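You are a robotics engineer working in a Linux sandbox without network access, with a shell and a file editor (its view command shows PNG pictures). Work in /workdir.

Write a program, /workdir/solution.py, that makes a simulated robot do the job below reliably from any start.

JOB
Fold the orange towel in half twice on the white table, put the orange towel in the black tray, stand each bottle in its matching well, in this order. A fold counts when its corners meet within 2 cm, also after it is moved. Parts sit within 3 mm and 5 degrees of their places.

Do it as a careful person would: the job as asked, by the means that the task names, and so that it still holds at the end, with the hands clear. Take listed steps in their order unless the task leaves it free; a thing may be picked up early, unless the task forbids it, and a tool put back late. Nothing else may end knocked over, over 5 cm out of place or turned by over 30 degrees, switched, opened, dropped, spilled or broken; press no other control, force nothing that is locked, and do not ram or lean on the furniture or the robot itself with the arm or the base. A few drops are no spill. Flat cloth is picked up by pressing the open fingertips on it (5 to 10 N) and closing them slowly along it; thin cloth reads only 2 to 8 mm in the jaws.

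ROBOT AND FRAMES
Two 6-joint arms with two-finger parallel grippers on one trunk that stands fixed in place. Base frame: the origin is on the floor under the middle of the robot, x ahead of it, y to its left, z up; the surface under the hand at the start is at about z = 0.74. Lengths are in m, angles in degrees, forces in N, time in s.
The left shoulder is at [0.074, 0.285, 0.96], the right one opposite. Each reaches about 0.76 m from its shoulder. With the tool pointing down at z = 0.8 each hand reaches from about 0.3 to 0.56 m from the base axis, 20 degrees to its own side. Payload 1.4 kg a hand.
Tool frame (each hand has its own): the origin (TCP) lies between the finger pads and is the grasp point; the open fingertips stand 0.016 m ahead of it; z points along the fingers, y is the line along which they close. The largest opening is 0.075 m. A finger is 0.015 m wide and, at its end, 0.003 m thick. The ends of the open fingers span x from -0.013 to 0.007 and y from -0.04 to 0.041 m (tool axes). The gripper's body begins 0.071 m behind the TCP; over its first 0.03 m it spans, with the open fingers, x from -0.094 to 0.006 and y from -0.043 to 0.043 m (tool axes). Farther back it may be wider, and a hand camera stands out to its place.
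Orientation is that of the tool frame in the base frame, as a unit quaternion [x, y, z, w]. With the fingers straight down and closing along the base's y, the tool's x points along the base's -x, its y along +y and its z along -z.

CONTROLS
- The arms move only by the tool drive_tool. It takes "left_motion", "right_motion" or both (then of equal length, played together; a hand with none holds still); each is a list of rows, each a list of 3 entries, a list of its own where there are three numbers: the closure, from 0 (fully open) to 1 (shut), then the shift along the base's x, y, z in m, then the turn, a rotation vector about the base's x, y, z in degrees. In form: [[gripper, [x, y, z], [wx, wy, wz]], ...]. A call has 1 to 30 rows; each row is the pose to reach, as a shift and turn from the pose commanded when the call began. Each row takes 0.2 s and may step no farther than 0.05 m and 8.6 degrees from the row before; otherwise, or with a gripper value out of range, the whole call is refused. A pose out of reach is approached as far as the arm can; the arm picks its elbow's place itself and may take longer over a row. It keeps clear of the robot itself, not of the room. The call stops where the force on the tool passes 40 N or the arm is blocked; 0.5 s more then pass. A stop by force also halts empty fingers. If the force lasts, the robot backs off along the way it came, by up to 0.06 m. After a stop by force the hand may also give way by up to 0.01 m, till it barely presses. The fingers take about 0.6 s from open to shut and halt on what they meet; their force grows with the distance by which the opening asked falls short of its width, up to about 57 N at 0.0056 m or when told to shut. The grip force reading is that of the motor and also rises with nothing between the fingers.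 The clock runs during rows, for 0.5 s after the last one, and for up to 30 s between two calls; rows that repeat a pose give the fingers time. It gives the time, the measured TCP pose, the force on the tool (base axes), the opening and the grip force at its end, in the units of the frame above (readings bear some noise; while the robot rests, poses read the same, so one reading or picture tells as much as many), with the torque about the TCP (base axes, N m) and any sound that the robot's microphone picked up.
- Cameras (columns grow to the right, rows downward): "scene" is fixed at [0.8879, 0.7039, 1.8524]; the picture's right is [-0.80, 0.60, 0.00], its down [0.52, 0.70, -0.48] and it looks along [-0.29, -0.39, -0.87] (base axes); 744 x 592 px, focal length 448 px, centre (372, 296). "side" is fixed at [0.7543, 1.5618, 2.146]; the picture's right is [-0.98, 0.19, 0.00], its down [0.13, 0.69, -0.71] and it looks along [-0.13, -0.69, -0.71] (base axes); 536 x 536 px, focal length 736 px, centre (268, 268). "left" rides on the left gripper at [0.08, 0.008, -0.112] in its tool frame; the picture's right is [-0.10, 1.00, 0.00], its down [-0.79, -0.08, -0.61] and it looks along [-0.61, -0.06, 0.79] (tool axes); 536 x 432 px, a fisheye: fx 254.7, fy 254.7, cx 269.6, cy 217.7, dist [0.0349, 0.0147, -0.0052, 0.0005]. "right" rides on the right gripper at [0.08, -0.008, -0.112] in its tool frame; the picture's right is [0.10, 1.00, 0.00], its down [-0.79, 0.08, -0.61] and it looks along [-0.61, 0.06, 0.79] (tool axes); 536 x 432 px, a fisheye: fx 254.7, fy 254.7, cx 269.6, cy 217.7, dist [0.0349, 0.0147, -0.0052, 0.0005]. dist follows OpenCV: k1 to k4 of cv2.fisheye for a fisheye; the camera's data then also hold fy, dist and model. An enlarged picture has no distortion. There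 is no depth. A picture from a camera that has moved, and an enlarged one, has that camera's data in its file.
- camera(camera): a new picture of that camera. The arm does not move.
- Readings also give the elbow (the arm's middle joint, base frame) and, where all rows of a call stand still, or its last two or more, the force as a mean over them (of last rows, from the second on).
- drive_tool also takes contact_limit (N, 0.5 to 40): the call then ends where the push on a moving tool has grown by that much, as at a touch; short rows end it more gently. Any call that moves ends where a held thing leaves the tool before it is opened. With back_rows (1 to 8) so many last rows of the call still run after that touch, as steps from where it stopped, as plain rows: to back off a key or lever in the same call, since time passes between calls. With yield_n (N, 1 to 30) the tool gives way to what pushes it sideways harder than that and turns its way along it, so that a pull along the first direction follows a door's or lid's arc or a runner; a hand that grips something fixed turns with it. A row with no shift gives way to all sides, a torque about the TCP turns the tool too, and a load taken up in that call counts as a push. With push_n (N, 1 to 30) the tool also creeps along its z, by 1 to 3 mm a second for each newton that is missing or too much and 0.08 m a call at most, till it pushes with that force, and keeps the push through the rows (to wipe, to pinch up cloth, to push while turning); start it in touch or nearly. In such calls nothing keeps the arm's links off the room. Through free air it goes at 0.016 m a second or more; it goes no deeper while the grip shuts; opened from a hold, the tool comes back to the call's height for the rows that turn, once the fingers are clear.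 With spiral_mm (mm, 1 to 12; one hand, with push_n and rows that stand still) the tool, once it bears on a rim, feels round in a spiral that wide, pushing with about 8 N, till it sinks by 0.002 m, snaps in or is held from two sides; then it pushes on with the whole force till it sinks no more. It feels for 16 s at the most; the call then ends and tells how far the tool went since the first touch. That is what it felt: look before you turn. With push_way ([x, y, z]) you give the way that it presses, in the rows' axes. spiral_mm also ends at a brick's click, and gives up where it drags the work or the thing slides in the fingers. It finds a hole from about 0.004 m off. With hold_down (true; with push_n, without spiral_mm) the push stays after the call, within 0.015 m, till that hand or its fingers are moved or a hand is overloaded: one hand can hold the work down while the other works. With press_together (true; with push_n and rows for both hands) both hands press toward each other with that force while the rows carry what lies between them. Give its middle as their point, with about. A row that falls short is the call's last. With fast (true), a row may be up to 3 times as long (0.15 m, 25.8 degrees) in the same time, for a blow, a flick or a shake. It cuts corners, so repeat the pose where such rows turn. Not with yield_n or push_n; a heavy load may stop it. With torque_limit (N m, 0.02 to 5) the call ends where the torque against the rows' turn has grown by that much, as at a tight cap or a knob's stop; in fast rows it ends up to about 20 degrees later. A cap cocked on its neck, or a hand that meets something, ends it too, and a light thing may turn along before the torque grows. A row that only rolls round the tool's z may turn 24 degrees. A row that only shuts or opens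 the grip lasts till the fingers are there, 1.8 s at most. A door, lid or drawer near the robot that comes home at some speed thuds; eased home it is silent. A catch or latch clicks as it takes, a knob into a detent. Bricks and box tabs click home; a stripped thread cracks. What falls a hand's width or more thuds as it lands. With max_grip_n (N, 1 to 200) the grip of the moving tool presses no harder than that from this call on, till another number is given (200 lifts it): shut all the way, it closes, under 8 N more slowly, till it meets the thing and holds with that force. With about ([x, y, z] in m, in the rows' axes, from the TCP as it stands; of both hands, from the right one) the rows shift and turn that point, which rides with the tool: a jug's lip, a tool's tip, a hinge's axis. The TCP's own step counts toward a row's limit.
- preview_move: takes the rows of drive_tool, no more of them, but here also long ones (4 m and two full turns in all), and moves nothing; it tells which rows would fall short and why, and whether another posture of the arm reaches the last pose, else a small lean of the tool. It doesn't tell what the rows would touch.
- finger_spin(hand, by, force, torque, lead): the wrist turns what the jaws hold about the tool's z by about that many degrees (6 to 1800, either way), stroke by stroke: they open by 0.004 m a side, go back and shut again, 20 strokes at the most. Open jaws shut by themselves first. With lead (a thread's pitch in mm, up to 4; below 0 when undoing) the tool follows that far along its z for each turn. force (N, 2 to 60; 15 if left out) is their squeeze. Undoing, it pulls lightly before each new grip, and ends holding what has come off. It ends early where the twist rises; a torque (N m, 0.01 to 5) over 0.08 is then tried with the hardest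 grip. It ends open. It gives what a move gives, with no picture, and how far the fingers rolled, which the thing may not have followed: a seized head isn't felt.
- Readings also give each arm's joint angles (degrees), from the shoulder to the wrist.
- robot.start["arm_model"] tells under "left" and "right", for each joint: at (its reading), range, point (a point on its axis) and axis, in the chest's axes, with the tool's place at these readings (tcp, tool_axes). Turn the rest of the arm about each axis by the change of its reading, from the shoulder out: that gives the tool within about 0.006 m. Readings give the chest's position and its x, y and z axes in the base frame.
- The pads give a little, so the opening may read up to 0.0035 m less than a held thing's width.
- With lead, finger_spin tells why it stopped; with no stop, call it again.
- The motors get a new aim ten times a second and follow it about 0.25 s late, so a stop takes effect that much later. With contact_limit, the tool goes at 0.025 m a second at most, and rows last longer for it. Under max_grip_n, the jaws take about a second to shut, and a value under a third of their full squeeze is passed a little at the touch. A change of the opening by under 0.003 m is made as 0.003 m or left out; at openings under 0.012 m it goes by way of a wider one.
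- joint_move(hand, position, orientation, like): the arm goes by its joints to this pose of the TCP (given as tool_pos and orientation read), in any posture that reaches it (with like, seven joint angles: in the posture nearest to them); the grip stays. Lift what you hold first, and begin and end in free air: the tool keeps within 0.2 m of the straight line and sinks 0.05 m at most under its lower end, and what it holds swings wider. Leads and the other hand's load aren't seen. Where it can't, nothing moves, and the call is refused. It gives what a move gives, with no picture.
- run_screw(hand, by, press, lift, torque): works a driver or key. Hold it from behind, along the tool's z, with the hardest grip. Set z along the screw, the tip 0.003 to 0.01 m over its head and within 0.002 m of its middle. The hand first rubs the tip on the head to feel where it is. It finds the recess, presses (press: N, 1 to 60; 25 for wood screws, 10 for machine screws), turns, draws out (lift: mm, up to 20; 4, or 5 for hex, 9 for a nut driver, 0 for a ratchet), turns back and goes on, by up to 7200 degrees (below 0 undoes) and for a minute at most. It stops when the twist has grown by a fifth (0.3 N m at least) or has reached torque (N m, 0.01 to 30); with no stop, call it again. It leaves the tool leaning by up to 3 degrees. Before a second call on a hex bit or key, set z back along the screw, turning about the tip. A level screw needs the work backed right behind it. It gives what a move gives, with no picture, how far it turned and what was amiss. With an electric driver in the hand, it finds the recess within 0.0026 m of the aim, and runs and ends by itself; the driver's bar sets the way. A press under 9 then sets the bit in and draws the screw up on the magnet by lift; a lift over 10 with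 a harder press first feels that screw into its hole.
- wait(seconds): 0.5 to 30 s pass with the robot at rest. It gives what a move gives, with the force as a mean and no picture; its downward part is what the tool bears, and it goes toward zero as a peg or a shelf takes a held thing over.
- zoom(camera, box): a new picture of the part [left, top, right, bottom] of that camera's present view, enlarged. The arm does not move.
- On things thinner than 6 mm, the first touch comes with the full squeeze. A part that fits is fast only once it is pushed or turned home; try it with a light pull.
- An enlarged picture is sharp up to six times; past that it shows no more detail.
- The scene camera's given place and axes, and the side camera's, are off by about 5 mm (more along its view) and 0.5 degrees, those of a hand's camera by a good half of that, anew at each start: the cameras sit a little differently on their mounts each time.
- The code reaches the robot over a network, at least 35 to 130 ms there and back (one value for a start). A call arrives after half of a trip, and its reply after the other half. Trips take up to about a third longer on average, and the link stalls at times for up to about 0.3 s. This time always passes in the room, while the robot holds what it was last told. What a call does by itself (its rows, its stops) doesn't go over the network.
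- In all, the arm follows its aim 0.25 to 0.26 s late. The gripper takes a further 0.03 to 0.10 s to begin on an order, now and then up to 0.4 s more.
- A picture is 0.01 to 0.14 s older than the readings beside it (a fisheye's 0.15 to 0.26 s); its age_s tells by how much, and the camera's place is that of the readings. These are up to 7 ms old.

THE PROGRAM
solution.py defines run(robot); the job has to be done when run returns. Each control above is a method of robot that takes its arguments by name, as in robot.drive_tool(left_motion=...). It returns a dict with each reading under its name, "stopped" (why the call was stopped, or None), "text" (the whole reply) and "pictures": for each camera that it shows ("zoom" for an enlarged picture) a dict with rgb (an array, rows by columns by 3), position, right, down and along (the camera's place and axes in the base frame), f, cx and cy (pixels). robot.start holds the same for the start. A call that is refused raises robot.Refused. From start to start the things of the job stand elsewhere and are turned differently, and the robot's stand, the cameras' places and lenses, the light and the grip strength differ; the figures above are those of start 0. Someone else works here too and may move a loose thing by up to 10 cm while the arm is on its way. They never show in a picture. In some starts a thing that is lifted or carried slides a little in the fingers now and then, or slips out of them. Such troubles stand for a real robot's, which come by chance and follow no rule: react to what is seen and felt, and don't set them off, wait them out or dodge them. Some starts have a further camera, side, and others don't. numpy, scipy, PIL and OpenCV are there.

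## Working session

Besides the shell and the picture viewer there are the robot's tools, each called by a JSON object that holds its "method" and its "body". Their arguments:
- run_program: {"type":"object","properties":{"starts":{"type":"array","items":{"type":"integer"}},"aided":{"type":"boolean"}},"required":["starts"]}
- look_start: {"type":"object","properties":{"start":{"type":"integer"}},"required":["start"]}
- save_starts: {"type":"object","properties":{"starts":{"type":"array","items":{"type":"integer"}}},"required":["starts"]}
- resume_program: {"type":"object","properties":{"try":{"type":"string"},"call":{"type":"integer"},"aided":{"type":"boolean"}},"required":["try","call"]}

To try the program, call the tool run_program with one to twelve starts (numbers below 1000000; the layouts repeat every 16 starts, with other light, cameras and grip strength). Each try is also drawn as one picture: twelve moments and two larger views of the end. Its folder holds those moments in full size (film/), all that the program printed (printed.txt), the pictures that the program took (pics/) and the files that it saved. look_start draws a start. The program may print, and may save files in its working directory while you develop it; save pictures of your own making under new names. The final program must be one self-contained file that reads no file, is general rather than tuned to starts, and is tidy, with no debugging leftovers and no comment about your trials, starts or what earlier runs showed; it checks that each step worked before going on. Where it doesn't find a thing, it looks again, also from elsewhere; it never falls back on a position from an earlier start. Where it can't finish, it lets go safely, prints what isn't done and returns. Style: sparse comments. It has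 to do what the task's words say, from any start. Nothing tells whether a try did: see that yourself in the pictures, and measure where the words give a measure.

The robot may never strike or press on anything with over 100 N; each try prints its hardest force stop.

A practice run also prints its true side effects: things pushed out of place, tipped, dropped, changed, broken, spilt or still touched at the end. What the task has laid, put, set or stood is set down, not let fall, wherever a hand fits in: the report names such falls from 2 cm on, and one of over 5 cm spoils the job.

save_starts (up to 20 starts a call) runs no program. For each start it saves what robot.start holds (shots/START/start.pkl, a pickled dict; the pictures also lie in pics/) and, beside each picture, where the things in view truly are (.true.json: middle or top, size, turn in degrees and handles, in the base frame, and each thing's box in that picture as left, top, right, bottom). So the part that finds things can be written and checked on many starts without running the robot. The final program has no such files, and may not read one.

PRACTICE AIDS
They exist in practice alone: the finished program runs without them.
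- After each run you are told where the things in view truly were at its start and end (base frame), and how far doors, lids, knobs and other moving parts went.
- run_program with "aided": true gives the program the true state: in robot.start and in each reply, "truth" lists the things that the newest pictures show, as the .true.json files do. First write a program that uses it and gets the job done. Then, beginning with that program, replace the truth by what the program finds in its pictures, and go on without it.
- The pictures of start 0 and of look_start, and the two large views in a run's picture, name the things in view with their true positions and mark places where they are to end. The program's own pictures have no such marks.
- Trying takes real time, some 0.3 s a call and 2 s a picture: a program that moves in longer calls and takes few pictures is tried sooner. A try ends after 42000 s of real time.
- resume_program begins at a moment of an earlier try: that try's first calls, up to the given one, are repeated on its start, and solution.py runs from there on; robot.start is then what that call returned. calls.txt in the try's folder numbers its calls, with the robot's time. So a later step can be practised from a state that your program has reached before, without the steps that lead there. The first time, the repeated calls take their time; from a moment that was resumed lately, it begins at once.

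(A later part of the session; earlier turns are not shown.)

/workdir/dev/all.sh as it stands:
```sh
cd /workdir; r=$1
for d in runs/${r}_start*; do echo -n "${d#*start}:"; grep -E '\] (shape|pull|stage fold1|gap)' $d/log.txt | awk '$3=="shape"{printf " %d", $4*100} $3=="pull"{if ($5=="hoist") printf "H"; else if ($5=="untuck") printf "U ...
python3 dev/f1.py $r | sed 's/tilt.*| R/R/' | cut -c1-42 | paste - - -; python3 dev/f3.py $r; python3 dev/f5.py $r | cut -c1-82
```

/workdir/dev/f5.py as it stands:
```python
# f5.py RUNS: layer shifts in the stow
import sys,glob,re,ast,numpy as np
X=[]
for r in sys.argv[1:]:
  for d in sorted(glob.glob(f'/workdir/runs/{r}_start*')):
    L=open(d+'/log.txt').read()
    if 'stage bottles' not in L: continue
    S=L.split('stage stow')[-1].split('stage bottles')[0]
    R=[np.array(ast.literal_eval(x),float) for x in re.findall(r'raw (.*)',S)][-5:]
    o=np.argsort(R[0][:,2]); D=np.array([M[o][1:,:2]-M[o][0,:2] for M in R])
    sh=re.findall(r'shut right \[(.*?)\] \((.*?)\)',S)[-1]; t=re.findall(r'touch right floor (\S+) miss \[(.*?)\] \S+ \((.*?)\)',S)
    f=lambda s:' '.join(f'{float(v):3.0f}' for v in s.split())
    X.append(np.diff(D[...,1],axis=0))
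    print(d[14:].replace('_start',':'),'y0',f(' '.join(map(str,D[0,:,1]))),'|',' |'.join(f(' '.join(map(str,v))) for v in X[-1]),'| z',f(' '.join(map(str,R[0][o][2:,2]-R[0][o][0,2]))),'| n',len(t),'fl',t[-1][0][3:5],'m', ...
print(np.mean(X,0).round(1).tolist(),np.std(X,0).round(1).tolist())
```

{"method": "run_program", "body": {"starts": [354,360,362,363,364,366,373,376,378,379,380,382], "aided": true}}

```text
start 354: the program ran to its end; ended at 685 s after 462 calls; force stops 0; side effects: none; picture: runs/182_start354/film.png
truly, at the start (base frame, m): orange towel middle [0.401, 0.299, 0.761], its own corners [[0.381, 0.376, 0.743], [0.305, 0.28, 0.743], [0.555, 0.202, 0.746], [0.42, 0.399, 0.753]], 31% lying open; white table top [0.5, 0.165, 0.74], turned -90.0 degrees; black tray top [0.32, -0.058, 0.744], turned -90.0 degrees; glaze bottle middle [0.23, -0.24, 0.795], turned -153.0 degrees; polish bottle middle [0.319, -0.304, 0.795], turned 35.0 degrees; sealant bottle middle [0.592, -0.2, 0.79], turned -62.0 degrees; compound bottle middle [0.459, -0.337, 0.79], turned 74.0 degrees; wax bottle middle [0.611, -0.043, 0.785], turned -3.0 degrees; black tray middle [0.32, -0.025, 0.755], turned -90.0 degrees
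truly, at the end (base frame, m): orange towel middle [0.329, -0.055, 0.756], its own corners [[0.268, 0.053, 0.757], [0.273, 0.052, 0.752], [0.266, 0.044, 0.748], [0.263, 0.042, 0.767]], 27% lying open; white table top [0.5, 0.165, 0.74], turned -90.0 degrees; black tray top [0.32, -0.058, 0.744], turned -90.0 degrees; glaze bottle middle [0.23, -0.24, 0.795], turned -153.0 degrees; polish bottle middle [0.319, -0.304, 0.795], turned 35.0 degrees; sealant bottle middle [0.592, -0.2, 0.79], turned -62.0 degrees; compound bottle middle [0.459, -0.337, 0.79], turned 74.0 degrees; wax bottle middle [0.611, -0.043, 0.785], turned -3.0 degrees; timing belt middle [0.38, -0.685, 0.751], turned 0.0 degrees; brown kit box lid flap middle [0.335, -0.791, 0.741], turned to 0.0 degrees (shut 90.0, open 0.0)
truly, parts that move: brown kit box lid flap turns from 90 (shut) to 0 (open) degrees: 0 at the start, 0 to 0 on the way, 0 at the end

start 360: the program ran to its end; ended at 553 s after 386 calls; force stops 0; side effects: none; picture: runs/182_start360/film.png
truly, at the start (base frame, m): orange towel middle [0.514, 0.331, 0.757], its own corners [[0.42, 0.381, 0.743], [0.425, 0.267, 0.743], [0.696, 0.282, 0.746], [0.507, 0.446, 0.744]], 37% lying open; white table top [0.6, 0.165, 0.74], turned -90.0 degrees; black tray top [0.42, -0.058, 0.744], turned -90.0 degrees; glaze bottle middle [0.317, -0.303, 0.795], turned -42.0 degrees; polish bottle middle [0.559, -0.305, 0.795], turned 73.0 degrees; sealant bottle middle [0.497, -0.231, 0.79], turned 166.0 degrees; compound bottle middle [0.666, -0.306, 0.79], turned -68.0 degrees; wax bottle middle [0.35, -0.231, 0.785], turned 157.0 degrees; black tray middle [0.42, -0.025, 0.755], turned -90.0 degrees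; timing belt middle [0.48, -0.685, 0.751], turned 0.0 degrees; brown kit box lid flap middle [0.435, -0.791, 0.741], turned to 0.0 degrees (shut 90.0, open 0.0)
truly, at the end (base frame, m): orange towel middle [0.414, -0.049, 0.756], its own corners [[0.329, 0.038, 0.761], [0.328, 0.037, 0.755], [0.329, 0.03, 0.749], [0.325, 0.022, 0.766]], 27% lying open; white table top [0.6, 0.165, 0.74], turned -90.0 degrees; black tray top [0.42, -0.058, 0.744], turned -90.0 degrees; glaze bottle middle [0.317, -0.303, 0.795], turned -42.0 degrees; polish bottle middle [0.559, -0.305, 0.795], turned 73.0 degrees; sealant bottle middle [0.497, -0.231, 0.79], turned 166.0 degrees; compound bottle middle [0.666, -0.306, 0.79], turned -68.0 degrees; wax bottle middle [0.35, -0.231, 0.785], turned 157.0 degrees; timing belt middle [0.48, -0.685, 0.751], turned 0.0 degrees
truly, parts that move: brown kit box lid flap turns from 90 (shut) to 0 (open) degrees: 0 at the start, 0 to 0 on the way, 0 at the end

start 362: the program ran to its end; ended at 582 s after 399 calls; force stops 0; side effects: none; picture: runs/182_start362/film.png
truly, at the start (base frame, m): orange towel middle [0.391, 0.441, 0.758], its own corners [[0.297, 0.494, 0.743], [0.282, 0.376, 0.743], [0.572, 0.387, 0.745], [0.384, 0.566, 0.743]], 36% lying open; white table top [0.5, 0.165, 0.74], turned -90.0 degrees; black tray top [0.32, -0.058, 0.744], turned -90.0 degrees; glaze bottle middle [0.537, -0.105, 0.795], turned 32.0 degrees; polish bottle middle [0.228, -0.286, 0.795], turned -157.0 degrees; sealant bottle middle [0.314, -0.278, 0.79], turned -179.0 degrees; compound bottle middle [0.374, -0.335, 0.79], turned 69.0 degrees; wax bottle middle [0.691, -0.154, 0.785], turned -141.0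 degrees; black tray middle [0.32, -0.025, 0.755], turned -90.0 degrees
truly, at the end (base frame, m): orange towel middle [0.319, -0.057, 0.757], its own corners [[0.253, 0.043, 0.758], [0.247, 0.038, 0.754], [0.248, 0.036, 0.748], [0.24, 0.029, 0.766]], 26% lying open; white table top [0.5, 0.165, 0.74], turned -90.0 degrees; black tray top [0.32, -0.058, 0.744], turned -90.0 degrees; glaze bottle middle [0.537, -0.105, 0.795], turned 32.0 degrees; polish bottle middle [0.228, -0.286, 0.795], turned -157.0 degrees; sealant bottle middle [0.314, -0.278, 0.79], turned -179.0 degrees; compound bottle middle [0.374, -0.335, 0.79], turned 69.0 degrees; wax bottle middle [0.691, -0.154, 0.785], turned -141.0 degrees; timing belt middle [0.38, -0.685, 0.751], turned 0.0 degrees

start 363: the program ran to its end; ended at 435 s after 303 calls; force stops 0; side effects: none; picture: runs/182_start363/film.png
truly, at the start (base frame, m): orange towel middle [0.482, 0.33, 0.759], its own corners [[0.441, 0.406, 0.744], [0.368, 0.296, 0.743], [0.646, 0.242, 0.745], [0.479, 0.433, 0.747]], 32% lying open; white table top [0.65, 0.115, 0.74], turned -90.0 degrees; black tray top [0.47, -0.108, 0.744], turned -90.0 degrees; glaze bottle middle [0.496, -0.403, 0.795], turned -163.0 degrees; polish bottle middle [0.49, -0.294, 0.795], turned -110.0 degrees; sealant bottle middle [0.338, -0.301, 0.79], turned 148.0 degrees; compound bottle middle [0.413, -0.314, 0.79], turned 54.0 degrees; wax bottle middle [0.42, -0.432, 0.785], turned 91.0 degrees; black tray middle [0.47, -0.075, 0.755], turned -90.0 degrees; timing belt middle [0.53, -0.735, 0.751], turned 0.0 degrees; brown kit box lid flap middle [0.485, -0.841, 0.741], turned to 0.0 degrees (shut 90.0, open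 0.0); brown kit box left lid wing middle [0.374, -0.943, 0.741], turned to 0.0 degrees (shut 90.0, open 0.0)
truly, at the end (base frame, m): orange towel middle [0.469, -0.109, 0.757], its own corners [[0.395, -0.014, 0.761], [0.392, -0.018, 0.755], [0.392, -0.02, 0.749], [0.396, -0.027, 0.771]], 25% lying open; white table top [0.65, 0.115, 0.74], turned -90.0 degrees; black tray top [0.47, -0.108, 0.744], turned -90.0 degrees; glaze bottle middle [0.496, -0.403, 0.795], turned -163.0 degrees; polish bottle middle [0.49, -0.294, 0.795], turned -110.0 degrees; sealant bottle middle [0.338, -0.301, 0.79], turned 148.0 degrees; compound bottle middle [0.413, -0.314, 0.79], turned 54.0 degrees; wax bottle middle [0.42, -0.432, 0.785], turned 91.0 degrees
truly, parts that move: brown kit box lid flap turns from 90 (shut) to 0 (open) degrees: 0 at the start, 0 to 0 on the way, 0 at the end; brown kit box left lid wing turns from 90 (shut) to 0 (open) degrees: 0 at the start, 0 to 0 on the way, 0 at the end

start 364: the program ran to its end; ended at 489 s after 325 calls; force stops 0; side effects: none; picture: runs/182_start364/film.png
truly, at the start (base frame, m): orange towel middle [0.568, 0.34, 0.758], its own corners [[0.517, 0.393, 0.743], [0.452, 0.284, 0.743], [0.734, 0.286, 0.746], [0.581, 0.444, 0.743]], 36% lying open; white table top [0.65, 0.115, 0.74], turned -90.0 degrees; black tray top [0.47, -0.108, 0.744], turned -90.0 degrees; glaze bottle middle [0.397, -0.325, 0.795], turned 175.0 degrees; polish bottle middle [0.549, -0.28, 0.795], turned -102.0 degrees; sealant bottle middle [0.729, -0.203, 0.79], turned 67.0 degrees; compound bottle middle [0.321, -0.295, 0.79], turned -160.0 degrees; wax bottle middle [0.527, -0.355, 0.785], turned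 179.0 degrees; black tray middle [0.47, -0.075, 0.755], turned -90.0 degrees; timing belt middle [0.53, -0.735, 0.751], turned 0.0 degrees
truly, at the end (base frame, m): orange towel middle [0.461, -0.107, 0.756], its own corners [[0.378, -0.017, 0.751], [0.397, -0.009, 0.754], [0.393, -0.017, 0.748], [0.379, -0.024, 0.759]], 27% lying open; white table top [0.65, 0.115, 0.74], turned -90.0 degrees; black tray top [0.47, -0.108, 0.744], turned -90.0 degrees; glaze bottle middle [0.397, -0.325, 0.795], turned 175.0 degrees; polish bottle middle [0.549, -0.28, 0.795], turned -102.0 degrees; sealant bottle middle [0.729, -0.203, 0.79], turned 67.0 degrees; compound bottle middle [0.321, -0.295, 0.79], turned -160.0 degrees; wax bottle middle [0.527, -0.355, 0.785], turned 179.0 degrees

start 366: the program ran to its end; ended at 458 s after 301 calls; force stops 0; side effects: none; picture: runs/182_start366/film.png
truly, at the start (base frame, m): orange towel middle [0.505, 0.301, 0.761], its own corners [[0.462, 0.36, 0.743], [0.394, 0.252, 0.743], [0.676, 0.253, 0.745], [0.519, 0.42, 0.744]], 30% lying open; white table top [0.65, 0.115, 0.74], turned -90.0 degrees; black tray top [0.47, -0.108, 0.744], turned -90.0 degrees; glaze bottle middle [0.437, -0.388, 0.795], turned -154.0 degrees; polish bottle middle [0.514, -0.387, 0.795], turned -126.0 degrees; sealant bottle middle [0.534, -0.306, 0.79], turned -42.0 degrees; compound bottle middle [0.339, -0.334, 0.79], turned 60.0 degrees; wax bottle middle [0.788, -0.207, 0.785], turned 98.0 degrees; black tray middle [0.47, -0.075, 0.755], turned -90.0 degrees
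truly, at the end (base frame, m): orange towel middle [0.469, -0.109, 0.756], its own corners [[0.393, -0.015, 0.762], [0.392, -0.015, 0.756], [0.391, -0.016, 0.75], [0.389, -0.026, 0.767]], 25% lying open; white table top [0.65, 0.115, 0.74], turned -90.0 degrees; black tray top [0.47, -0.108, 0.744], turned -90.0 degrees; glaze bottle middle [0.437, -0.388, 0.795], turned -154.0 degrees; polish bottle middle [0.514, -0.387, 0.795], turned -126.0 degrees; sealant bottle middle [0.534, -0.306, 0.79], turned -42.0 degrees; compound bottle middle [0.339, -0.334, 0.79], turned 60.0 degrees; wax bottle middle [0.788, -0.207, 0.785], turned 98.0 degrees

start 373: the program ran to its end; ended at 1018 s after 640 calls; force stops 0; side effects: none; picture: runs/182_start373/film.png
truly, at the start (base frame, m): orange towel middle [0.368, 0.237, 0.761], its own corners [[0.336, 0.307, 0.743], [0.25, 0.215, 0.743], [0.524, 0.147, 0.746], [0.393, 0.35, 0.746]], 30% lying open; white table top [0.5, 0.015, 0.74], turned -90.0 degrees; black tray top [0.32, -0.208, 0.744], turned -90.0 degrees; glaze bottle middle [0.297, -0.411, 0.795], turned -22.0 degrees; polish bottle middle [0.202, -0.494, 0.795], turned -43.0 degrees; sealant bottle middle [0.614, -0.326, 0.79], turned 104.0 degrees; compound bottle middle [0.535, -0.355, 0.79], turned 24.0 degrees; wax bottle middle [0.464, -0.414, 0.785], turned -92.0 degrees; black tray middle [0.32, -0.175, 0.755], turned -90.0 degrees
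truly, at the end (base frame, m): orange towel middle [0.628, 0.117, 0.757], its own corners [[0.678, 0.288, 0.743], [0.479, 0.097, 0.744], [0.502, 0.088, 0.771], [0.538, 0.115, 0.778]], 31% lying open; white table top [0.5, 0.015, 0.74], turned -90.0 degrees; black tray top [0.32, -0.208, 0.744], turned -90.0 degrees; glaze bottle middle [0.297, -0.411, 0.795], turned -22.0 degrees; polish bottle middle [0.202, -0.494, 0.795], turned -43.0 degrees; sealant bottle middle [0.614, -0.326, 0.79], turned 104.0 degrees; compound bottle middle [0.535, -0.355, 0.79], turned 24.0 degrees; wax bottle middle [0.464, -0.414, 0.785], turned -92.0 degrees; black tray middle [0.32, -0.175, 0.755], turned -90.0 degrees

start 376: the program ran to its end; ended at 574 s after 380 calls; force stops 0; side effects: none; picture: runs/182_start376/film.png
truly, at the start (base frame, m): orange towel middle [0.514, 0.331, 0.757], its own corners [[0.42, 0.381, 0.743], [0.425, 0.267, 0.743], [0.696, 0.282, 0.746], [0.507, 0.446, 0.744]], 37% lying open; white table top [0.6, 0.165, 0.74], turned -90.0 degrees; black tray top [0.42, -0.058, 0.744], turned -90.0 degrees; glaze bottle middle [0.317, -0.303, 0.795], turned -42.0 degrees; polish bottle middle [0.559, -0.305, 0.795], turned 73.0 degrees; sealant bottle middle [0.497, -0.231, 0.79], turned 166.0 degrees; compound bottle middle [0.666, -0.306, 0.79], turned -68.0 degrees; wax bottle middle [0.35, -0.231, 0.785], turned 157.0 degrees; black tray middle [0.42, -0.025, 0.755], turned -90.0 degrees; timing belt middle [0.48, -0.685, 0.751], turned 0.0 degrees; brown kit box lid flap middle [0.435, -0.791, 0.741], turned to 0.0 degrees (shut 90.0, open 0.0)
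truly, at the end (base frame, m): orange towel middle [0.415, -0.037, 0.756], its own corners [[0.35, 0.055, 0.752], [0.343, 0.042, 0.747], [0.328, 0.035, 0.754], [0.326, 0.046, 0.747]], 28% lying open; white table top [0.6, 0.165, 0.74], turned -90.0 degrees; black tray top [0.42, -0.058, 0.744], turned -90.0 degrees; glaze bottle middle [0.317, -0.303, 0.795], turned -42.0 degrees; polish bottle middle [0.559, -0.305, 0.795], turned 73.0 degrees; sealant bottle middle [0.497, -0.231, 0.79], turned 166.0 degrees; compound bottle middle [0.666, -0.306, 0.79], turned -68.0 degrees; wax bottle middle [0.35, -0.231, 0.785], turned 157.0 degrees; timing belt middle [0.48, -0.685, 0.751], turned 0.0 degrees
truly, parts that move: brown kit box lid flap turns from 90 (shut) to 0 (open) degrees: 0 at the start, 0 to 0 on the way, 0 at the end

start 378: the program ran to its end; ended at 478 s after 324 calls; force stops 0; side effects: none; picture: runs/182_start378/film.png
truly, at the start (base frame, m): orange towel middle [0.391, 0.441, 0.758], its own corners [[0.297, 0.494, 0.743], [0.282, 0.376, 0.743], [0.572, 0.387, 0.745], [0.384, 0.566, 0.743]], 36% lying open; white table top [0.5, 0.165, 0.74], turned -90.0 degrees; black tray top [0.32, -0.058, 0.744], turned -90.0 degrees; glaze bottle middle [0.537, -0.105, 0.795], turned 32.0 degrees; polish bottle middle [0.228, -0.286, 0.795], turned -157.0 degrees; sealant bottle middle [0.314, -0.278, 0.79], turned -179.0 degrees; compound bottle middle [0.374, -0.335, 0.79], turned 69.0 degrees; wax bottle middle [0.691, -0.154, 0.785], turned -141.0 degrees; black tray middle [0.32, -0.025, 0.755], turned -90.0 degrees
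truly, at the end (base frame, m): orange towel middle [0.32, -0.059, 0.757], its own corners [[0.254, 0.04, 0.759], [0.247, 0.036, 0.757], [0.243, 0.033, 0.752], [0.249, 0.031, 0.769]], 25% lying open; white table top [0.5, 0.165, 0.74], turned -90.0 degrees; black tray top [0.32, -0.058, 0.744], turned -90.0 degrees; glaze bottle middle [0.537, -0.105, 0.795], turned 32.0 degrees; polish bottle middle [0.228, -0.286, 0.795], turned -157.0 degrees; sealant bottle middle [0.314, -0.278, 0.79], turned -179.0 degrees; compound bottle middle [0.374, -0.335, 0.79], turned 69.0 degrees; wax bottle middle [0.691, -0.154, 0.785], turned -141.0 degrees; timing belt middle [0.38, -0.685, 0.751], turned 0.0 degrees

start 379: the program ran to its end; ended at 445 s after 301 calls; force stops 0; side effects: none; picture: runs/182_start379/film.png
truly, at the start (base frame, m): orange towel middle [0.482, 0.33, 0.759], its own corners [[0.441, 0.406, 0.744], [0.368, 0.296, 0.743], [0.646, 0.242, 0.745], [0.479, 0.433, 0.747]], 32% lying open; white table top [0.65, 0.115, 0.74], turned -90.0 degrees; black tray top [0.47, -0.108, 0.744], turned -90.0 degrees; glaze bottle middle [0.496, -0.403, 0.795], turned -163.0 degrees; polish bottle middle [0.49, -0.294, 0.795], turned -110.0 degrees; sealant bottle middle [0.338, -0.301, 0.79], turned 148.0 degrees; compound bottle middle [0.413, -0.314, 0.79], turned 54.0 degrees; wax bottle middle [0.42, -0.432, 0.785], turned 91.0 degrees; black tray middle [0.47, -0.075, 0.755], turned -90.0 degrees; timing belt middle [0.53, -0.735, 0.751], turned 0.0 degrees; brown kit box lid flap middle [0.485, -0.841, 0.741], turned to 0.0 degrees (shut 90.0, open 0.0); brown kit box left lid wing middle [0.374, -0.943, 0.741], turned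 to 0.0 degrees (shut 90.0, open 0.0)
truly, at the end (base frame, m): orange towel middle [0.474, -0.108, 0.757], its own corners [[0.402, -0.01, 0.761], [0.403, -0.011, 0.755], [0.402, -0.014, 0.75], [0.398, -0.022, 0.768]], 25% lying open; white table top [0.65, 0.115, 0.74], turned -90.0 degrees; black tray top [0.47, -0.108, 0.744], turned -90.0 degrees; glaze bottle middle [0.496, -0.403, 0.795], turned -163.0 degrees; polish bottle middle [0.49, -0.294, 0.795], turned -110.0 degrees; sealant bottle middle [0.338, -0.301, 0.79], turned 148.0 degrees; compound bottle middle [0.413, -0.314, 0.79], turned 54.0 degrees; wax bottle middle [0.42, -0.432, 0.785], turned 91.0 degrees
truly, parts that move: brown kit box lid flap turns from 90 (shut) to 0 (open) degrees: 0 at the start, 0 to 0 on the way, 0 at the end; brown kit box left lid wing turns from 90 (shut) to 0 (open) degrees: 0 at the start, 0 to 0 on the way, 0 at the end

start 380: the program ran to its end; ended at 522 s after 337 calls; force stops 0; side effects: none; picture: runs/182_start380/film.png
truly, at the start (base frame, m): orange towel middle [0.568, 0.34, 0.758], its own corners [[0.517, 0.393, 0.743], [0.452, 0.284, 0.743], [0.734, 0.286, 0.746], [0.581, 0.444, 0.743]], 36% lying open; white table top [0.65, 0.115, 0.74], turned -90.0 degrees; black tray top [0.47, -0.108, 0.744], turned -90.0 degrees; glaze bottle middle [0.397, -0.325, 0.795], turned 175.0 degrees; polish bottle middle [0.549, -0.28, 0.795], turned -102.0 degrees; sealant bottle middle [0.729, -0.203, 0.79], turned 67.0 degrees; compound bottle middle [0.321, -0.295, 0.79], turned -160.0 degrees; wax bottle middle [0.527, -0.355, 0.785], turned 179.0 degrees; black tray middle [0.47, -0.075, 0.755], turned -90.0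 degrees; timing belt middle [0.53, -0.735, 0.751], turned 0.0 degrees
truly, at the end (base frame, m): orange towel middle [0.469, -0.097, 0.756], its own corners [[0.391, -0.014, 0.76], [0.394, -0.002, 0.757], [0.394, -0.002, 0.751], [0.386, -0.018, 0.765]], 26% lying open; white table top [0.65, 0.115, 0.74], turned -90.0 degrees; black tray top [0.47, -0.108, 0.744], turned -90.0 degrees; glaze bottle middle [0.397, -0.325, 0.795], turned 175.0 degrees; polish bottle middle [0.549, -0.28, 0.795], turned -102.0 degrees; sealant bottle middle [0.729, -0.203, 0.79], turned 67.0 degrees; compound bottle middle [0.321, -0.295, 0.79], turned -160.0 degrees; wax bottle middle [0.527, -0.355, 0.785], turned 179.0 degrees

start 382: the program ran to its end; ended at 511 s after 342 calls; force stops 0; side effects: none; picture: runs/182_start382/film.png
truly, at the start (base frame, m): orange towel middle [0.505, 0.301, 0.761], its own corners [[0.462, 0.36, 0.743], [0.394, 0.252, 0.743], [0.676, 0.253, 0.745], [0.519, 0.42, 0.744]], 30% lying open; white table top [0.65, 0.115, 0.74], turned -90.0 degrees; black tray top [0.47, -0.108, 0.744], turned -90.0 degrees; glaze bottle middle [0.437, -0.388, 0.795], turned -154.0 degrees; polish bottle middle [0.514, -0.387, 0.795], turned -126.0 degrees; sealant bottle middle [0.534, -0.306, 0.79], turned -42.0 degrees; compound bottle middle [0.339, -0.334, 0.79], turned 60.0 degrees; wax bottle middle [0.788, -0.207, 0.785], turned 98.0 degrees; black tray middle [0.47, -0.075, 0.755], turned -90.0 degrees
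truly, at the end (base frame, m): orange towel middle [0.473, -0.093, 0.756], its own corners [[0.388, -0.005, 0.759], [0.39, -0.006, 0.753], [0.388, -0.013, 0.748], [0.391, -0.016, 0.768]], 26% lying open; white table top [0.65, 0.115, 0.74], turned -90.0 degrees; black tray top [0.47, -0.108, 0.744], turned -90.0 degrees; glaze bottle middle [0.437, -0.388, 0.795], turned -154.0 degrees; polish bottle middle [0.514, -0.387, 0.795], turned -126.0 degrees; sealant bottle middle [0.534, -0.306, 0.79], turned -42.0 degrees; compound bottle middle [0.339, -0.334, 0.79], turned 60.0 degrees; wax bottle middle [0.788, -0.207, 0.785], turned 98.0 degrees
```

```bash
cd /workdir; bash dev/all.sh 182; python3 dev/f17.py 182 | head -12 | cut -c1-150; grep -h "tips" runs/182_start*/log.txt | cut -c1-100
```

```text
354: 29 61 67 92 92 92 89 91 91 87U 86 86 95 FOLD [2. 0.] [ 2.  12.5] 50 50 [9. 0.] 27 26 26 [10.5  0. ]
     [128 p28] call left  [ 2.1  3.  12.1] 0.9000 LOWCAM [512. 472.  47.] 
     [131 p29] call left  [ 3.3  2.3 15.5] 0.9000 LOWCAM [513. 472.  46.] 
     [132 p29] call left  [ 5.3  5.  16.1] 1.6000 LOWCAM [515. 474.  46.] 
     [134 p29] call left  [-1.9 -0.   0.4] 0.8000 LOWCAM [553. 480.  41.] 
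     [135 p29] call left  [0.9 0.9 1.8] 0.3000 LOWCAM [555. 481.  40.] 
     [136 p29] call left  [-2.5 -0.8 -8.1] 0.5000 LOWCAM [552. 479.  46.] 
     [172 p36] call left  [ 5.6  3.9 14.8] 1.8000 LOWCAM [514. 455.  48.] 
     [177 p37] call left  [ 2.9  2.2 11.7] 1.3000 LOWCAM [501. 446.  46.] 
360: 37 61 74 79 77 91 93 95 FOLD [1.5 0. ] [ 0. 13.] 51 49 [11.5  0. ] 26 27 [16.  0.]
     [106 p24] call left  [ 2.4  0.6 14.9] 0.6000 LOWCAM [513. 459.  50.] 
     [111 p25] call left  [ 5.8  2.3 14.7] 1.8000 LOWCAM [509. 456.  48.] 
     [116 p26] call left  [ 5.4  2.7 11.7] 1.5000 LOWCAM [500. 450.  45.] 
     [119 p27] call left  [ 7.7  3.4 15. ] 2.3000 LOWCAM [502. 450.  43.] 
     [120 p27] call left  [12.   4.3 15.9] 3.2000 LOWCAM [506. 451.  43.] 
     [122 p27] call left  [-0.9  1.3  3.4] 0.6000 LOWCAM [562. 485.  37.] 
     [123 p27] call left  [-0.7  0.8  2.4] 0.6000 LOWCAM [562. 484.  36.] 
     [124 p27] call left  [-1.7 -0.4 -6.9] 0.8000 LOWCAM [561. 483.  43.] 
362: 35 35 36 53 65 80 86 84 91 88 FOLD [1.5 0. ] [0.5 8.5] 51 49 [8. 0.] 27 27 27 [14.  0.]
     [46 p14] setback the towel is not where it was
     [59 p17] setback the towel is not where it was
     [149 p32] call left  [ 5.9  4.6 13.6] 1.7000 LOWCAM [533. 411.  47.] 
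     [154 p33] call left  [ 5.5  3.5 13.6] 1.6000 LOWCAM [526. 405.  47.] 
     [157 p34] call left  [ 7.   4.5 17. ] 1.9000 LOWCAM [527. 406.  44.] 
     [158 p34] call left  [10.5  5.8 17.5] 3.0000 LOWCAM [531. 407.  43.] 
     [159 p34] setback the fingers did not catch the towel
363: 31 54 75 91 94 FOLD [1. 0.] [0.  5.5] 51 48 [11.   4.5] 26 25 [10.5  0. ]
     [85 p20] call left  [ 7.9  0.3 17.5] 2.0000 LOWCAM [569. 248.  49.] 
     [90 p21] call left  [ 6.9  0.  12.6] 1.2000 LOWCAM [552. 252.  47.] 
     [93 p22] call left  [ 9.3 -1.4 16.2] 1.8000 LOWCAM [554. 250.  45.] 
     [94 p22] call left  [12.3  0.4 15.5] 2.8000 LOWCAM [557. 252.  42.] 
     [96 p22] call left  [1.2 4.1 4.2] 0.5000 LOWCAM [585. 184.  37.] 
     [97 p22] call left  [0.4 4.5 2.7] 0.7000 LOWCAM [584. 184.  36.] 
     [98 p22] call left  [-2.9  2.2 -9.4] 1.0000 LOWCAM [581. 182.  41.] 
364: 35 78 90 97 FOLD [1.5 0. ] [ 0. 13.] 52 48 [28.  0.] [12.  0.] 25 25 25 [14.5  0.5]
     [49 p14] call left  [ 8.5  3.5 20.9] 2.1000 LOWCAM [570. 322.  48.] 
     [50 p14] call left  [17.1  7.1 24.4] 4.7000 LOWCAM [579. 325.  48.] 
     [52 p14] call left  [0.3 1.9 6.8] 1.2000 LOWCAM [590. 495.  38.] 
     [53 p14] call left  [1.2 0.6 5.7] 0.6000 LOWCAM [589. 494.  37.] 
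     [54 p14] call left  [-2.  -0.9 -8.6] 0.6000 LOWCAM [586. 493.  39.] 
     [90 p21] call left  [ 4.1 -1.4 12. ] 1.0000 LOWCAM [566. 280.  47.] 
     [93 p22] call left  [ 4.3 -0.6 14.6] 0.9000 LOWCAM [566. 281.  46.] 
     [94 p22] call left  [ 6.9 -0.1 15.2] 1.3000 LOWCAM [568. 281.  47.] 
366: 30 56 70 95 94 FOLD [2.5 0. ] [ 8.5 15.5] 51 49 [12.5  0. ] 26 26 [11.5  0. ]
     [88 p21] call left  [ 0.4  1.7 17.5] 0.3000 LOWCAM [558. 283.  48.] 
     [89 p21] call left  [ 6.4  1.5 17.9] 1.5000 LOWCAM [563. 283.  46.] 
     [91 p21] call left  [-0.9  2.9  2.2] 0.9000 LOWCAM [594. 224.  31.] 
     [92 p21] call left  [-0.2  2.7  2.7] 0.8000 LOWCAM [594. 224.  31.] 
     [93 p21] call left  [ -2.7   2.9 -10.1] 1.0000 LOWCAM [592. 225.  35.] 
373: 29 59 74 89 86 92 87 95 88 75 53 58 58 58 60 59 58 58 83 86 FOLD [6. 0.] [ 0.  15.5] 50 49 [15. 13.] 27 27H 30 28 31
     [94 p22] call left  [1.3 3.  2.9] 0.9000 LOWCAM [565. 150.  49.] 
     [95 p22] call left  [0.7 1.9 2.7] 0.6000 LOWCAM [565. 149.  48.] 
     [142 p30] call left  [ 9.6 -4.4 16.8] 2.2000 LOWCAM [514. 194.  48.] 
     [143 p30] call left  [11.2 -5.1 20.9] 2.7000 LOWCAM [515. 194.  44.] 
     [144 p30] call left  [14.2 -7.3 21.3] 3.5000 LOWCAM [518. 193.  42.] 
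     [267 p51] setback the fingers did not catch the towel
     [363 p67] call left  [-2.4  2.5 -0.2] 0.9000 LOWCAM [560. 147.  46.] 
     [364 p67] call left  [-1.6  1.3 -1.3] 0.5000 LOWCAM [561. 146.  44.] 
376: 37 63 71 92 88 92 FOLD [3.5 0. ] [ 0. 18.] 50 49 [14.  18.5] [4. 0.] 27 27 [21.5  0. ] [15.5  0. ]
     [96 p22] call left  [ 2.1 -2.2  1.1] 0.9000 LOWCAM [572. 525.  26.] 
     [97 p22] call left  [ 2.7 -4.2 -0.7] 1.0000 LOWCAM [572. 523.  24.] 
     [98 p22] call left  [-0.8 -3.2 -8.7] 1.1000 LOWCAM [570. 523.  32.] 
378: 35 35 35 61 93 91 FOLD [0.5 0. ] [ 0.5 11.5] 50 49 [11.5  0. ] 26 26 26 26 [8.5 8. ]
     [46 p14] setback the towel is not where it was
     [59 p17] setback the towel is not where it was
     [89 p22] call left  [ 2.6  2.1 18.2] 0.8000 LOWCAM [526. 464.  47.] 
     [92 p23] call left  [ 3.1  2.4 21.8] 0.7000 LOWCAM [526. 465.  47.] 
     [93 p23] call left  [ 7.2  3.3 22.1] 1.9000 LOWCAM [530. 466.  45.] 
379: 31 54 76 93 92 FOLD [1.5 0. ] [ 6.5 11.5] 51 48 [12.  0.] 27 26 [12.5  0. ]
     [90 p21] call left  [ 6.5 -1.1 15.4] 1.8000 LOWCAM [565. 283.  48.] 
     [95 p22] call left  [ 4.7 -0.1 11.6] 1.2000 LOWCAM [554. 290.  46.] 
     [98 p23] call left  [ 6.8 -0.4 14.9] 1.9000 LOWCAM [555. 290.  44.] 
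     [99 p23] call left  [10.5 -0.3 15.4] 2.8000 LOWCAM [559. 290.  43.] 
     [101 p23] call left  [-2.1  1.3  2. ] 0.6000 LOWCAM [591. 218.  31.] 
     [102 p23] call left  [-2.3  1.9  2.4] 0.7000 LOWCAM [591. 219.  32.] 
     [103 p23] call left  [ -3.5   2.  -11.1] 1.2000 LOWCAM [590. 220.  35.] 
380: 35 80 91 95 96 FOLD [1.5 0. ] [1. 9.] 49 48 [16.5  0. ] 26 25 [25.  0.] [14.5  0. ]
     [52 p14] call left  [ 3.   2.2 11.6] 1.4000 LOWCAM [589. 501.  44.] 
     [53 p14] call left  [1.7 1.3 7.1] 0.8000 LOWCAM [586. 501.  39.] 
     [54 p14] call left  [-1.8 -0.5 -8.1] 0.7000 LOWCAM [583. 499.  42.] 
     [90 p21] call left  [ 2.5 -0.5 12.4] 0.7000 LOWCAM [569. 287.  48.] 
     [93 p22] call left  [ 2.2 -1.1 14.7] 0.7000 LOWCAM [569. 286.  47.] 
     [94 p22] call left  [ 6.2 -0.7 15.7] 1.4000 LOWCAM [573. 288.  47.] 
     [96 p22] call left  [-0.4  4.5  0.5] 1.1000 LOWCAM [587. 234.  40.] 
     [97 p22] call left  [ 0.4  3.5 -0.1] 0.7000 LOWCAM [588. 233.  39.] 
382: 30 44 51 77 89 92 95 FOLD [2. 0.] [ 0. 14.] 51 49 [8. 0.] 26 26 [11.5  0. ]
     [93 p22] call left  [ 2.3 -0.7 11.8] 1.0000 LOWCAM [545. 312.  48.] 
     [96 p23] call left  [ 2.8 -0.8 15.6] 1.1000 LOWCAM [546. 312.  46.] 
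     [97 p23] call left  [ 5.5  0.6 15.5] 1.6000 LOWCAM [548. 314.  45.] 
     [99 p23] call left  [-1.1  3.8  1.7] 1.0000 LOWCAM [613. 262.  30.] 
     [100 p23] call left  [1.2 3.3 2.7] 0.4000 LOWCAM [616. 262.  29.] 
     [101 p23] call left  [-1.1  3.5 -8.6] 0.8000 LOWCAM [614. 262.  34.] 
     [129 p28] call left  [ 1.3  0.3 11.2] 0.4000 LOWCAM [549. 316.  46.] 
     [132 p29] call left  [ 1.5 -0.7 15.4] 0.5000 LOWCAM [550. 315.  48.] 
182:354 R   -2  -14  11  L   -1  -17  15 z	182:360 R    1  -15  10  L    5  -16  10 z	182:362 R    5   -9  10  L    0  -13  10 z
182:363 R    3   -5  10  L    5   -6  10 z	182:364 R    2   -9   6  L    5  -17   9 z	182:366 R   -1  -11   9  L   -8  -16  11 z
182:373 R  -10  -16   6  L   10  -19  13 z	182:376 R   -7  -16   4  L   18  -25   7 z	182:378 R   -2   -8   8  L    3  -15  11 z
182:379 R    0  -10   8  L   -5  -11  11 z	182:380 R    4   -1   8  L   -1  -13  14 z	182:382 R   -2   -7  12  L    5  -18  12 z
182:382   9 |   9, -1   9,  1   3, -2 | 184 193 0.95 ; 188 188 0.94 | end 11
182:379  12 |   7,  1   9,  1  -1,  7 | 189 193 0.94 ; 188 194 0.92 | end 13
182:363  12 |   5,  3  12,  2   3, -4 | 187 192 0.93 ; 187 190 0.93 | end 13
182:380  12 |   3,  3   0,  2  -9,  8 | 188 190 0.95 ; 185 188 0.95 | end 18
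182:366  13 |   8, -0   9, -2  -2,  5 | 189 191 0.95 ; 188 192 0.93 | end 12
182:360  14 |  14,  1  13,  2   7,  3 | 189 196 0.93 ; 190 192 0.95 | end 16
182:354  14 |  14, -3  13,  3   8,  5 | 190 194 0.94 ; 187 192 0.95 ; 187 191 0.96 | end 14
182:362  16 |   9,  6  15,  4   9, 12 | 191 198 0.92 ; 190 191 0.95 ; 189 191 0.96 | end 19
182:378  17 |   9, -1  14, -9   4, -3 | 190 192 0.93 ; 191 192 0.93 ; 191 193 0.93 | end 13
182:373  20 |  16, -9  14,  2   1,-12 | 187 219 0.86 | end 146
182:364  24 |  10,  1  -5, 19   2, -4 | 187 193 0.92 ; 185 190 0.91 ; 186 194 0.91 | end 23
182:376  30 |  14, -8   7, 18   3,-13 | 196 197 0.92 ; 192 195 0.92 | end 30
mean [ 9.7 -0.5  9.3  3.7  2.4  0.3] sd [3.8 4.1 5.8 7.2 4.6 7.5]
nan nan
182:354 y0  13  11   4 |   0   0   0 | -2   1  -1 | -2  -3  -5 | -1   0   0 | z  10  20 | n 1 sh   8  12   9 w 10 bank  -8  75 xy 259 359
182:360 y0  12  12   4 |   1   0  -5 | -1   1   2 | -5  -5  -9 |  0   0   0 | z  12  19 | n 4 sh  10  12  15 w 8 bank  -4  81 xy 336 355
182:362 y0   9  14   6 |   0   0  -4 | -2  -3  -2 | -5  -4  -8 |  0   0   1 | z  10  17 | n 1 sh  10  12  13 w 9 bank  -9  73 xy 262 356
182:363 y0   4  11   1 |   0   0  -3 |  1  -3  -1 | -3  -2  -4 |  0   0   0 | z  12  23 | n 1 sh  12  10  13 w 9 bank  -6  76 xy 383 301
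182:364 y0  -4  10  -3 |   0   0  -2 |  1   0  -1 |  2  -3  -2 |  1   1   1 | z   6   8 | n 1 sh  14   9  10 w 11 bank  -4  73 xy 403 308
182:366 y0   7   7  -7 |   0   0  -2 |  0  -1   3 | -5  -4  -4 | -1  -1   0 | z  11  17 | n 1 sh  10  14  15 w 9 bank  -5  74 xy 384 308
182:376 y0   6  15  -3 |  -1   1  -7 | -1  -1   4 | -1  -2  -9 |  2   1   1 | z   5  15 | n 3 sh  10  10  14 w 8 bank  -4  80 xy 332 354
182:378 y0   8  12  -1 |   0  -1  -1 |  0   0   2 | -5  -4  -1 |  0   0  -1 | z  10  19 | n 1 sh   9  18  14 w 9 bank  -9  76 xy 242 364
182:379 y0   6   8  -5 |   0   0  -4 |  0   0   3 | -4  -5  -3 |  1   1   1 | z  11  20 | n 1 sh  12  15  14 w 9 bank  -6  82 xy 379 314
182:380 y0   2  -1 -13 |   0  -1  -5 |  0  -6  -2 | -2  -4  -6 |  0   0   0 | z  11  20 | n 1 sh  13  14  10 w 12 bank  -5  79 xy 398 311
182:382 y0   8   8   0 |   0   0  -1 |  1   2   0 | -1  -2  -2 | -1   0   0 | z  11  20 | n 2 sh   8   6  11 w 8 bank  -5  73 xy 381 303
[[0.0, 0.0, -3.0], [0.0, 0.0, 0.0], [-3.0, -4.0, -4.0], [0.0, 0.0, 0.0]] [[0.4, 0.5, 2.0], [1.1, 2.2, 2.1], [2.2, 1.1, 2.7], [0.9, 0.6, 0.6]]
[322 p64] tips (([-53.1  14.7  21.3] 0.0046 -12 20) ([-56.3 -39.5  14.3] 0.0046 -26 -1))
[395 p85] tips (([-9.4 30.7 33.5] 0.0036 -1 28) ([-38.5 -22.5  20.8] 0.0060 -19 28))
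[233 p49] tips (([-45.8   8.8  17. ] 0.0048 -9 32) ([-52.6 -31.2  14. ] 0.0043 -23 -1))
[312 p71] tips (([-11.4  29.3  32.7] 0.0041 1 29) ([-39.3 -24.1  20.6] 0.0062 -20 29))
[250 p53] tips (([-49.6   9.8  17.8] 0.0043 -10 24) ([-48.2 -35.1  13.9] 0.0041 -21 -1))
[329 p75] tips (([-10.4  23.6  30.8] 0.0036 -5 27) ([-37.8 -19.3  22.3] 0.0058 -20 28))
[169 p38] tips (([-49.2   8.4  16.2] 0.0046 -4 16) ([-56.6 -31.5  20.9] 0.0057 -15 -1))
[244 p59] tips (([-12.4  25.8  33.2] 0.0042 0 27) ([-35.9 -29.1  22.5] 0.0106 -15 28))
[141 p33] tips (([-44.9   7.7  15.1] 0.0044 0 20) ([-48.4 -34.3  13.5] 0.0044 -16 -1))
[239 p58] tips (([-8.1 21.3 32.9] 0.0041 8 28) ([-38.1 -19.9  20.5] 0.0044 -16 28))
[165 p37] tips (([-45.1   9.4  17.4] 0.0045 -4 24) ([-48.3 -35.4  14.5] 0.0040 -12 -1))
[242 p58] tips (([-9.  27.5 35. ] 0.0037 6 28) ([-41.1 -15.8  19.4] 0.0050 -12 28))
[465 p88] tips (([-48.9   8.8  13.4] 0.0051 -24 19) ([-52.  -32.6  17. ] 0.0044 -30 -1))
[544 p110] tips (([-11.9  37.5  31.2] 0.0034 -20 28) ([-37.5 -29.2  22.1] 0.0061 -25 29))
[197 p43] tips (([-54.3  16.9  20. ] 0.0045 -10 29) ([-60.  -33.7  16.1] 0.0048 -24 -1))
[276 p65] tips (([-21.   34.9  33.1] 0.0038 0 28) ([-38.8 -28.6  21.1] 0.0058 -23 29))
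[164 p38] tips (([-49.6   8.8  13. ] 0.0042 -14 28) ([-50.4 -32.4  13.1] 0.0044 -23 -1))
[243 p60] tips (([-14.6  30.9  36.2] 0.0038 -4 28) ([-40.  -25.8  22.6] 0.0061 -19 29))
[169 p38] tips (([-47.1   6.7  18.5] 0.0046 -3 20) ([-49.4 -37.4  15.3] 0.0045 -15 -1))
[242 p59] tips (([-10.   23.1  32.8] 0.0040 -4 27) ([-40.  -20.2  23.1] 0.0062 -14 29))
[174 p39] tips (([-42.4   1.8  17.9] 0.0043 2 28) ([-50.  -29.1  15. ] 0.0043 -15 -1))
[262 p63] tips (([-6.8 28.3 31.6] 0.0034 9 27) ([-39.4 -25.2  21.6] 0.0059 -15 28))
[203 p44] tips (([-48.   13.7  11. ] 0.0047 -10 28) ([-50.6 -34.4  14.1] 0.0042 -15 -1))
[278 p65] tips (([-11.8  30.4  34.3] 0.0040 7 28) ([-36.7 -26.2  20.9] 0.0059 -15 29))
numpy/_core/fromnumeric.py:3860: RuntimeWarning: Mean of empty slice.
  return _methods._mean(a, axis=axis, dtype=dtype,
numpy/_core/_methods.py:144: RuntimeWarning: invalid value encountered in scalar divide
  ret = ret.dtype.type(ret / rcount)
numpy/_core/_methods.py:222: RuntimeWarning: Degrees of freedom <= 0 for slice
  ret = _var(a, axis=axis, dtype=dtype, out=out, ddof=ddof,
numpy/_core/_methods.py:180: RuntimeWarning: invalid value encountered in divide
  arrmean = um.true_divide(arrmean, div, out=arrmean,
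numpy/_core/_methods.py:214: RuntimeWarning: invalid value encountered in scalar divide
  ret = ret.dtype.type(ret / rcount)
```

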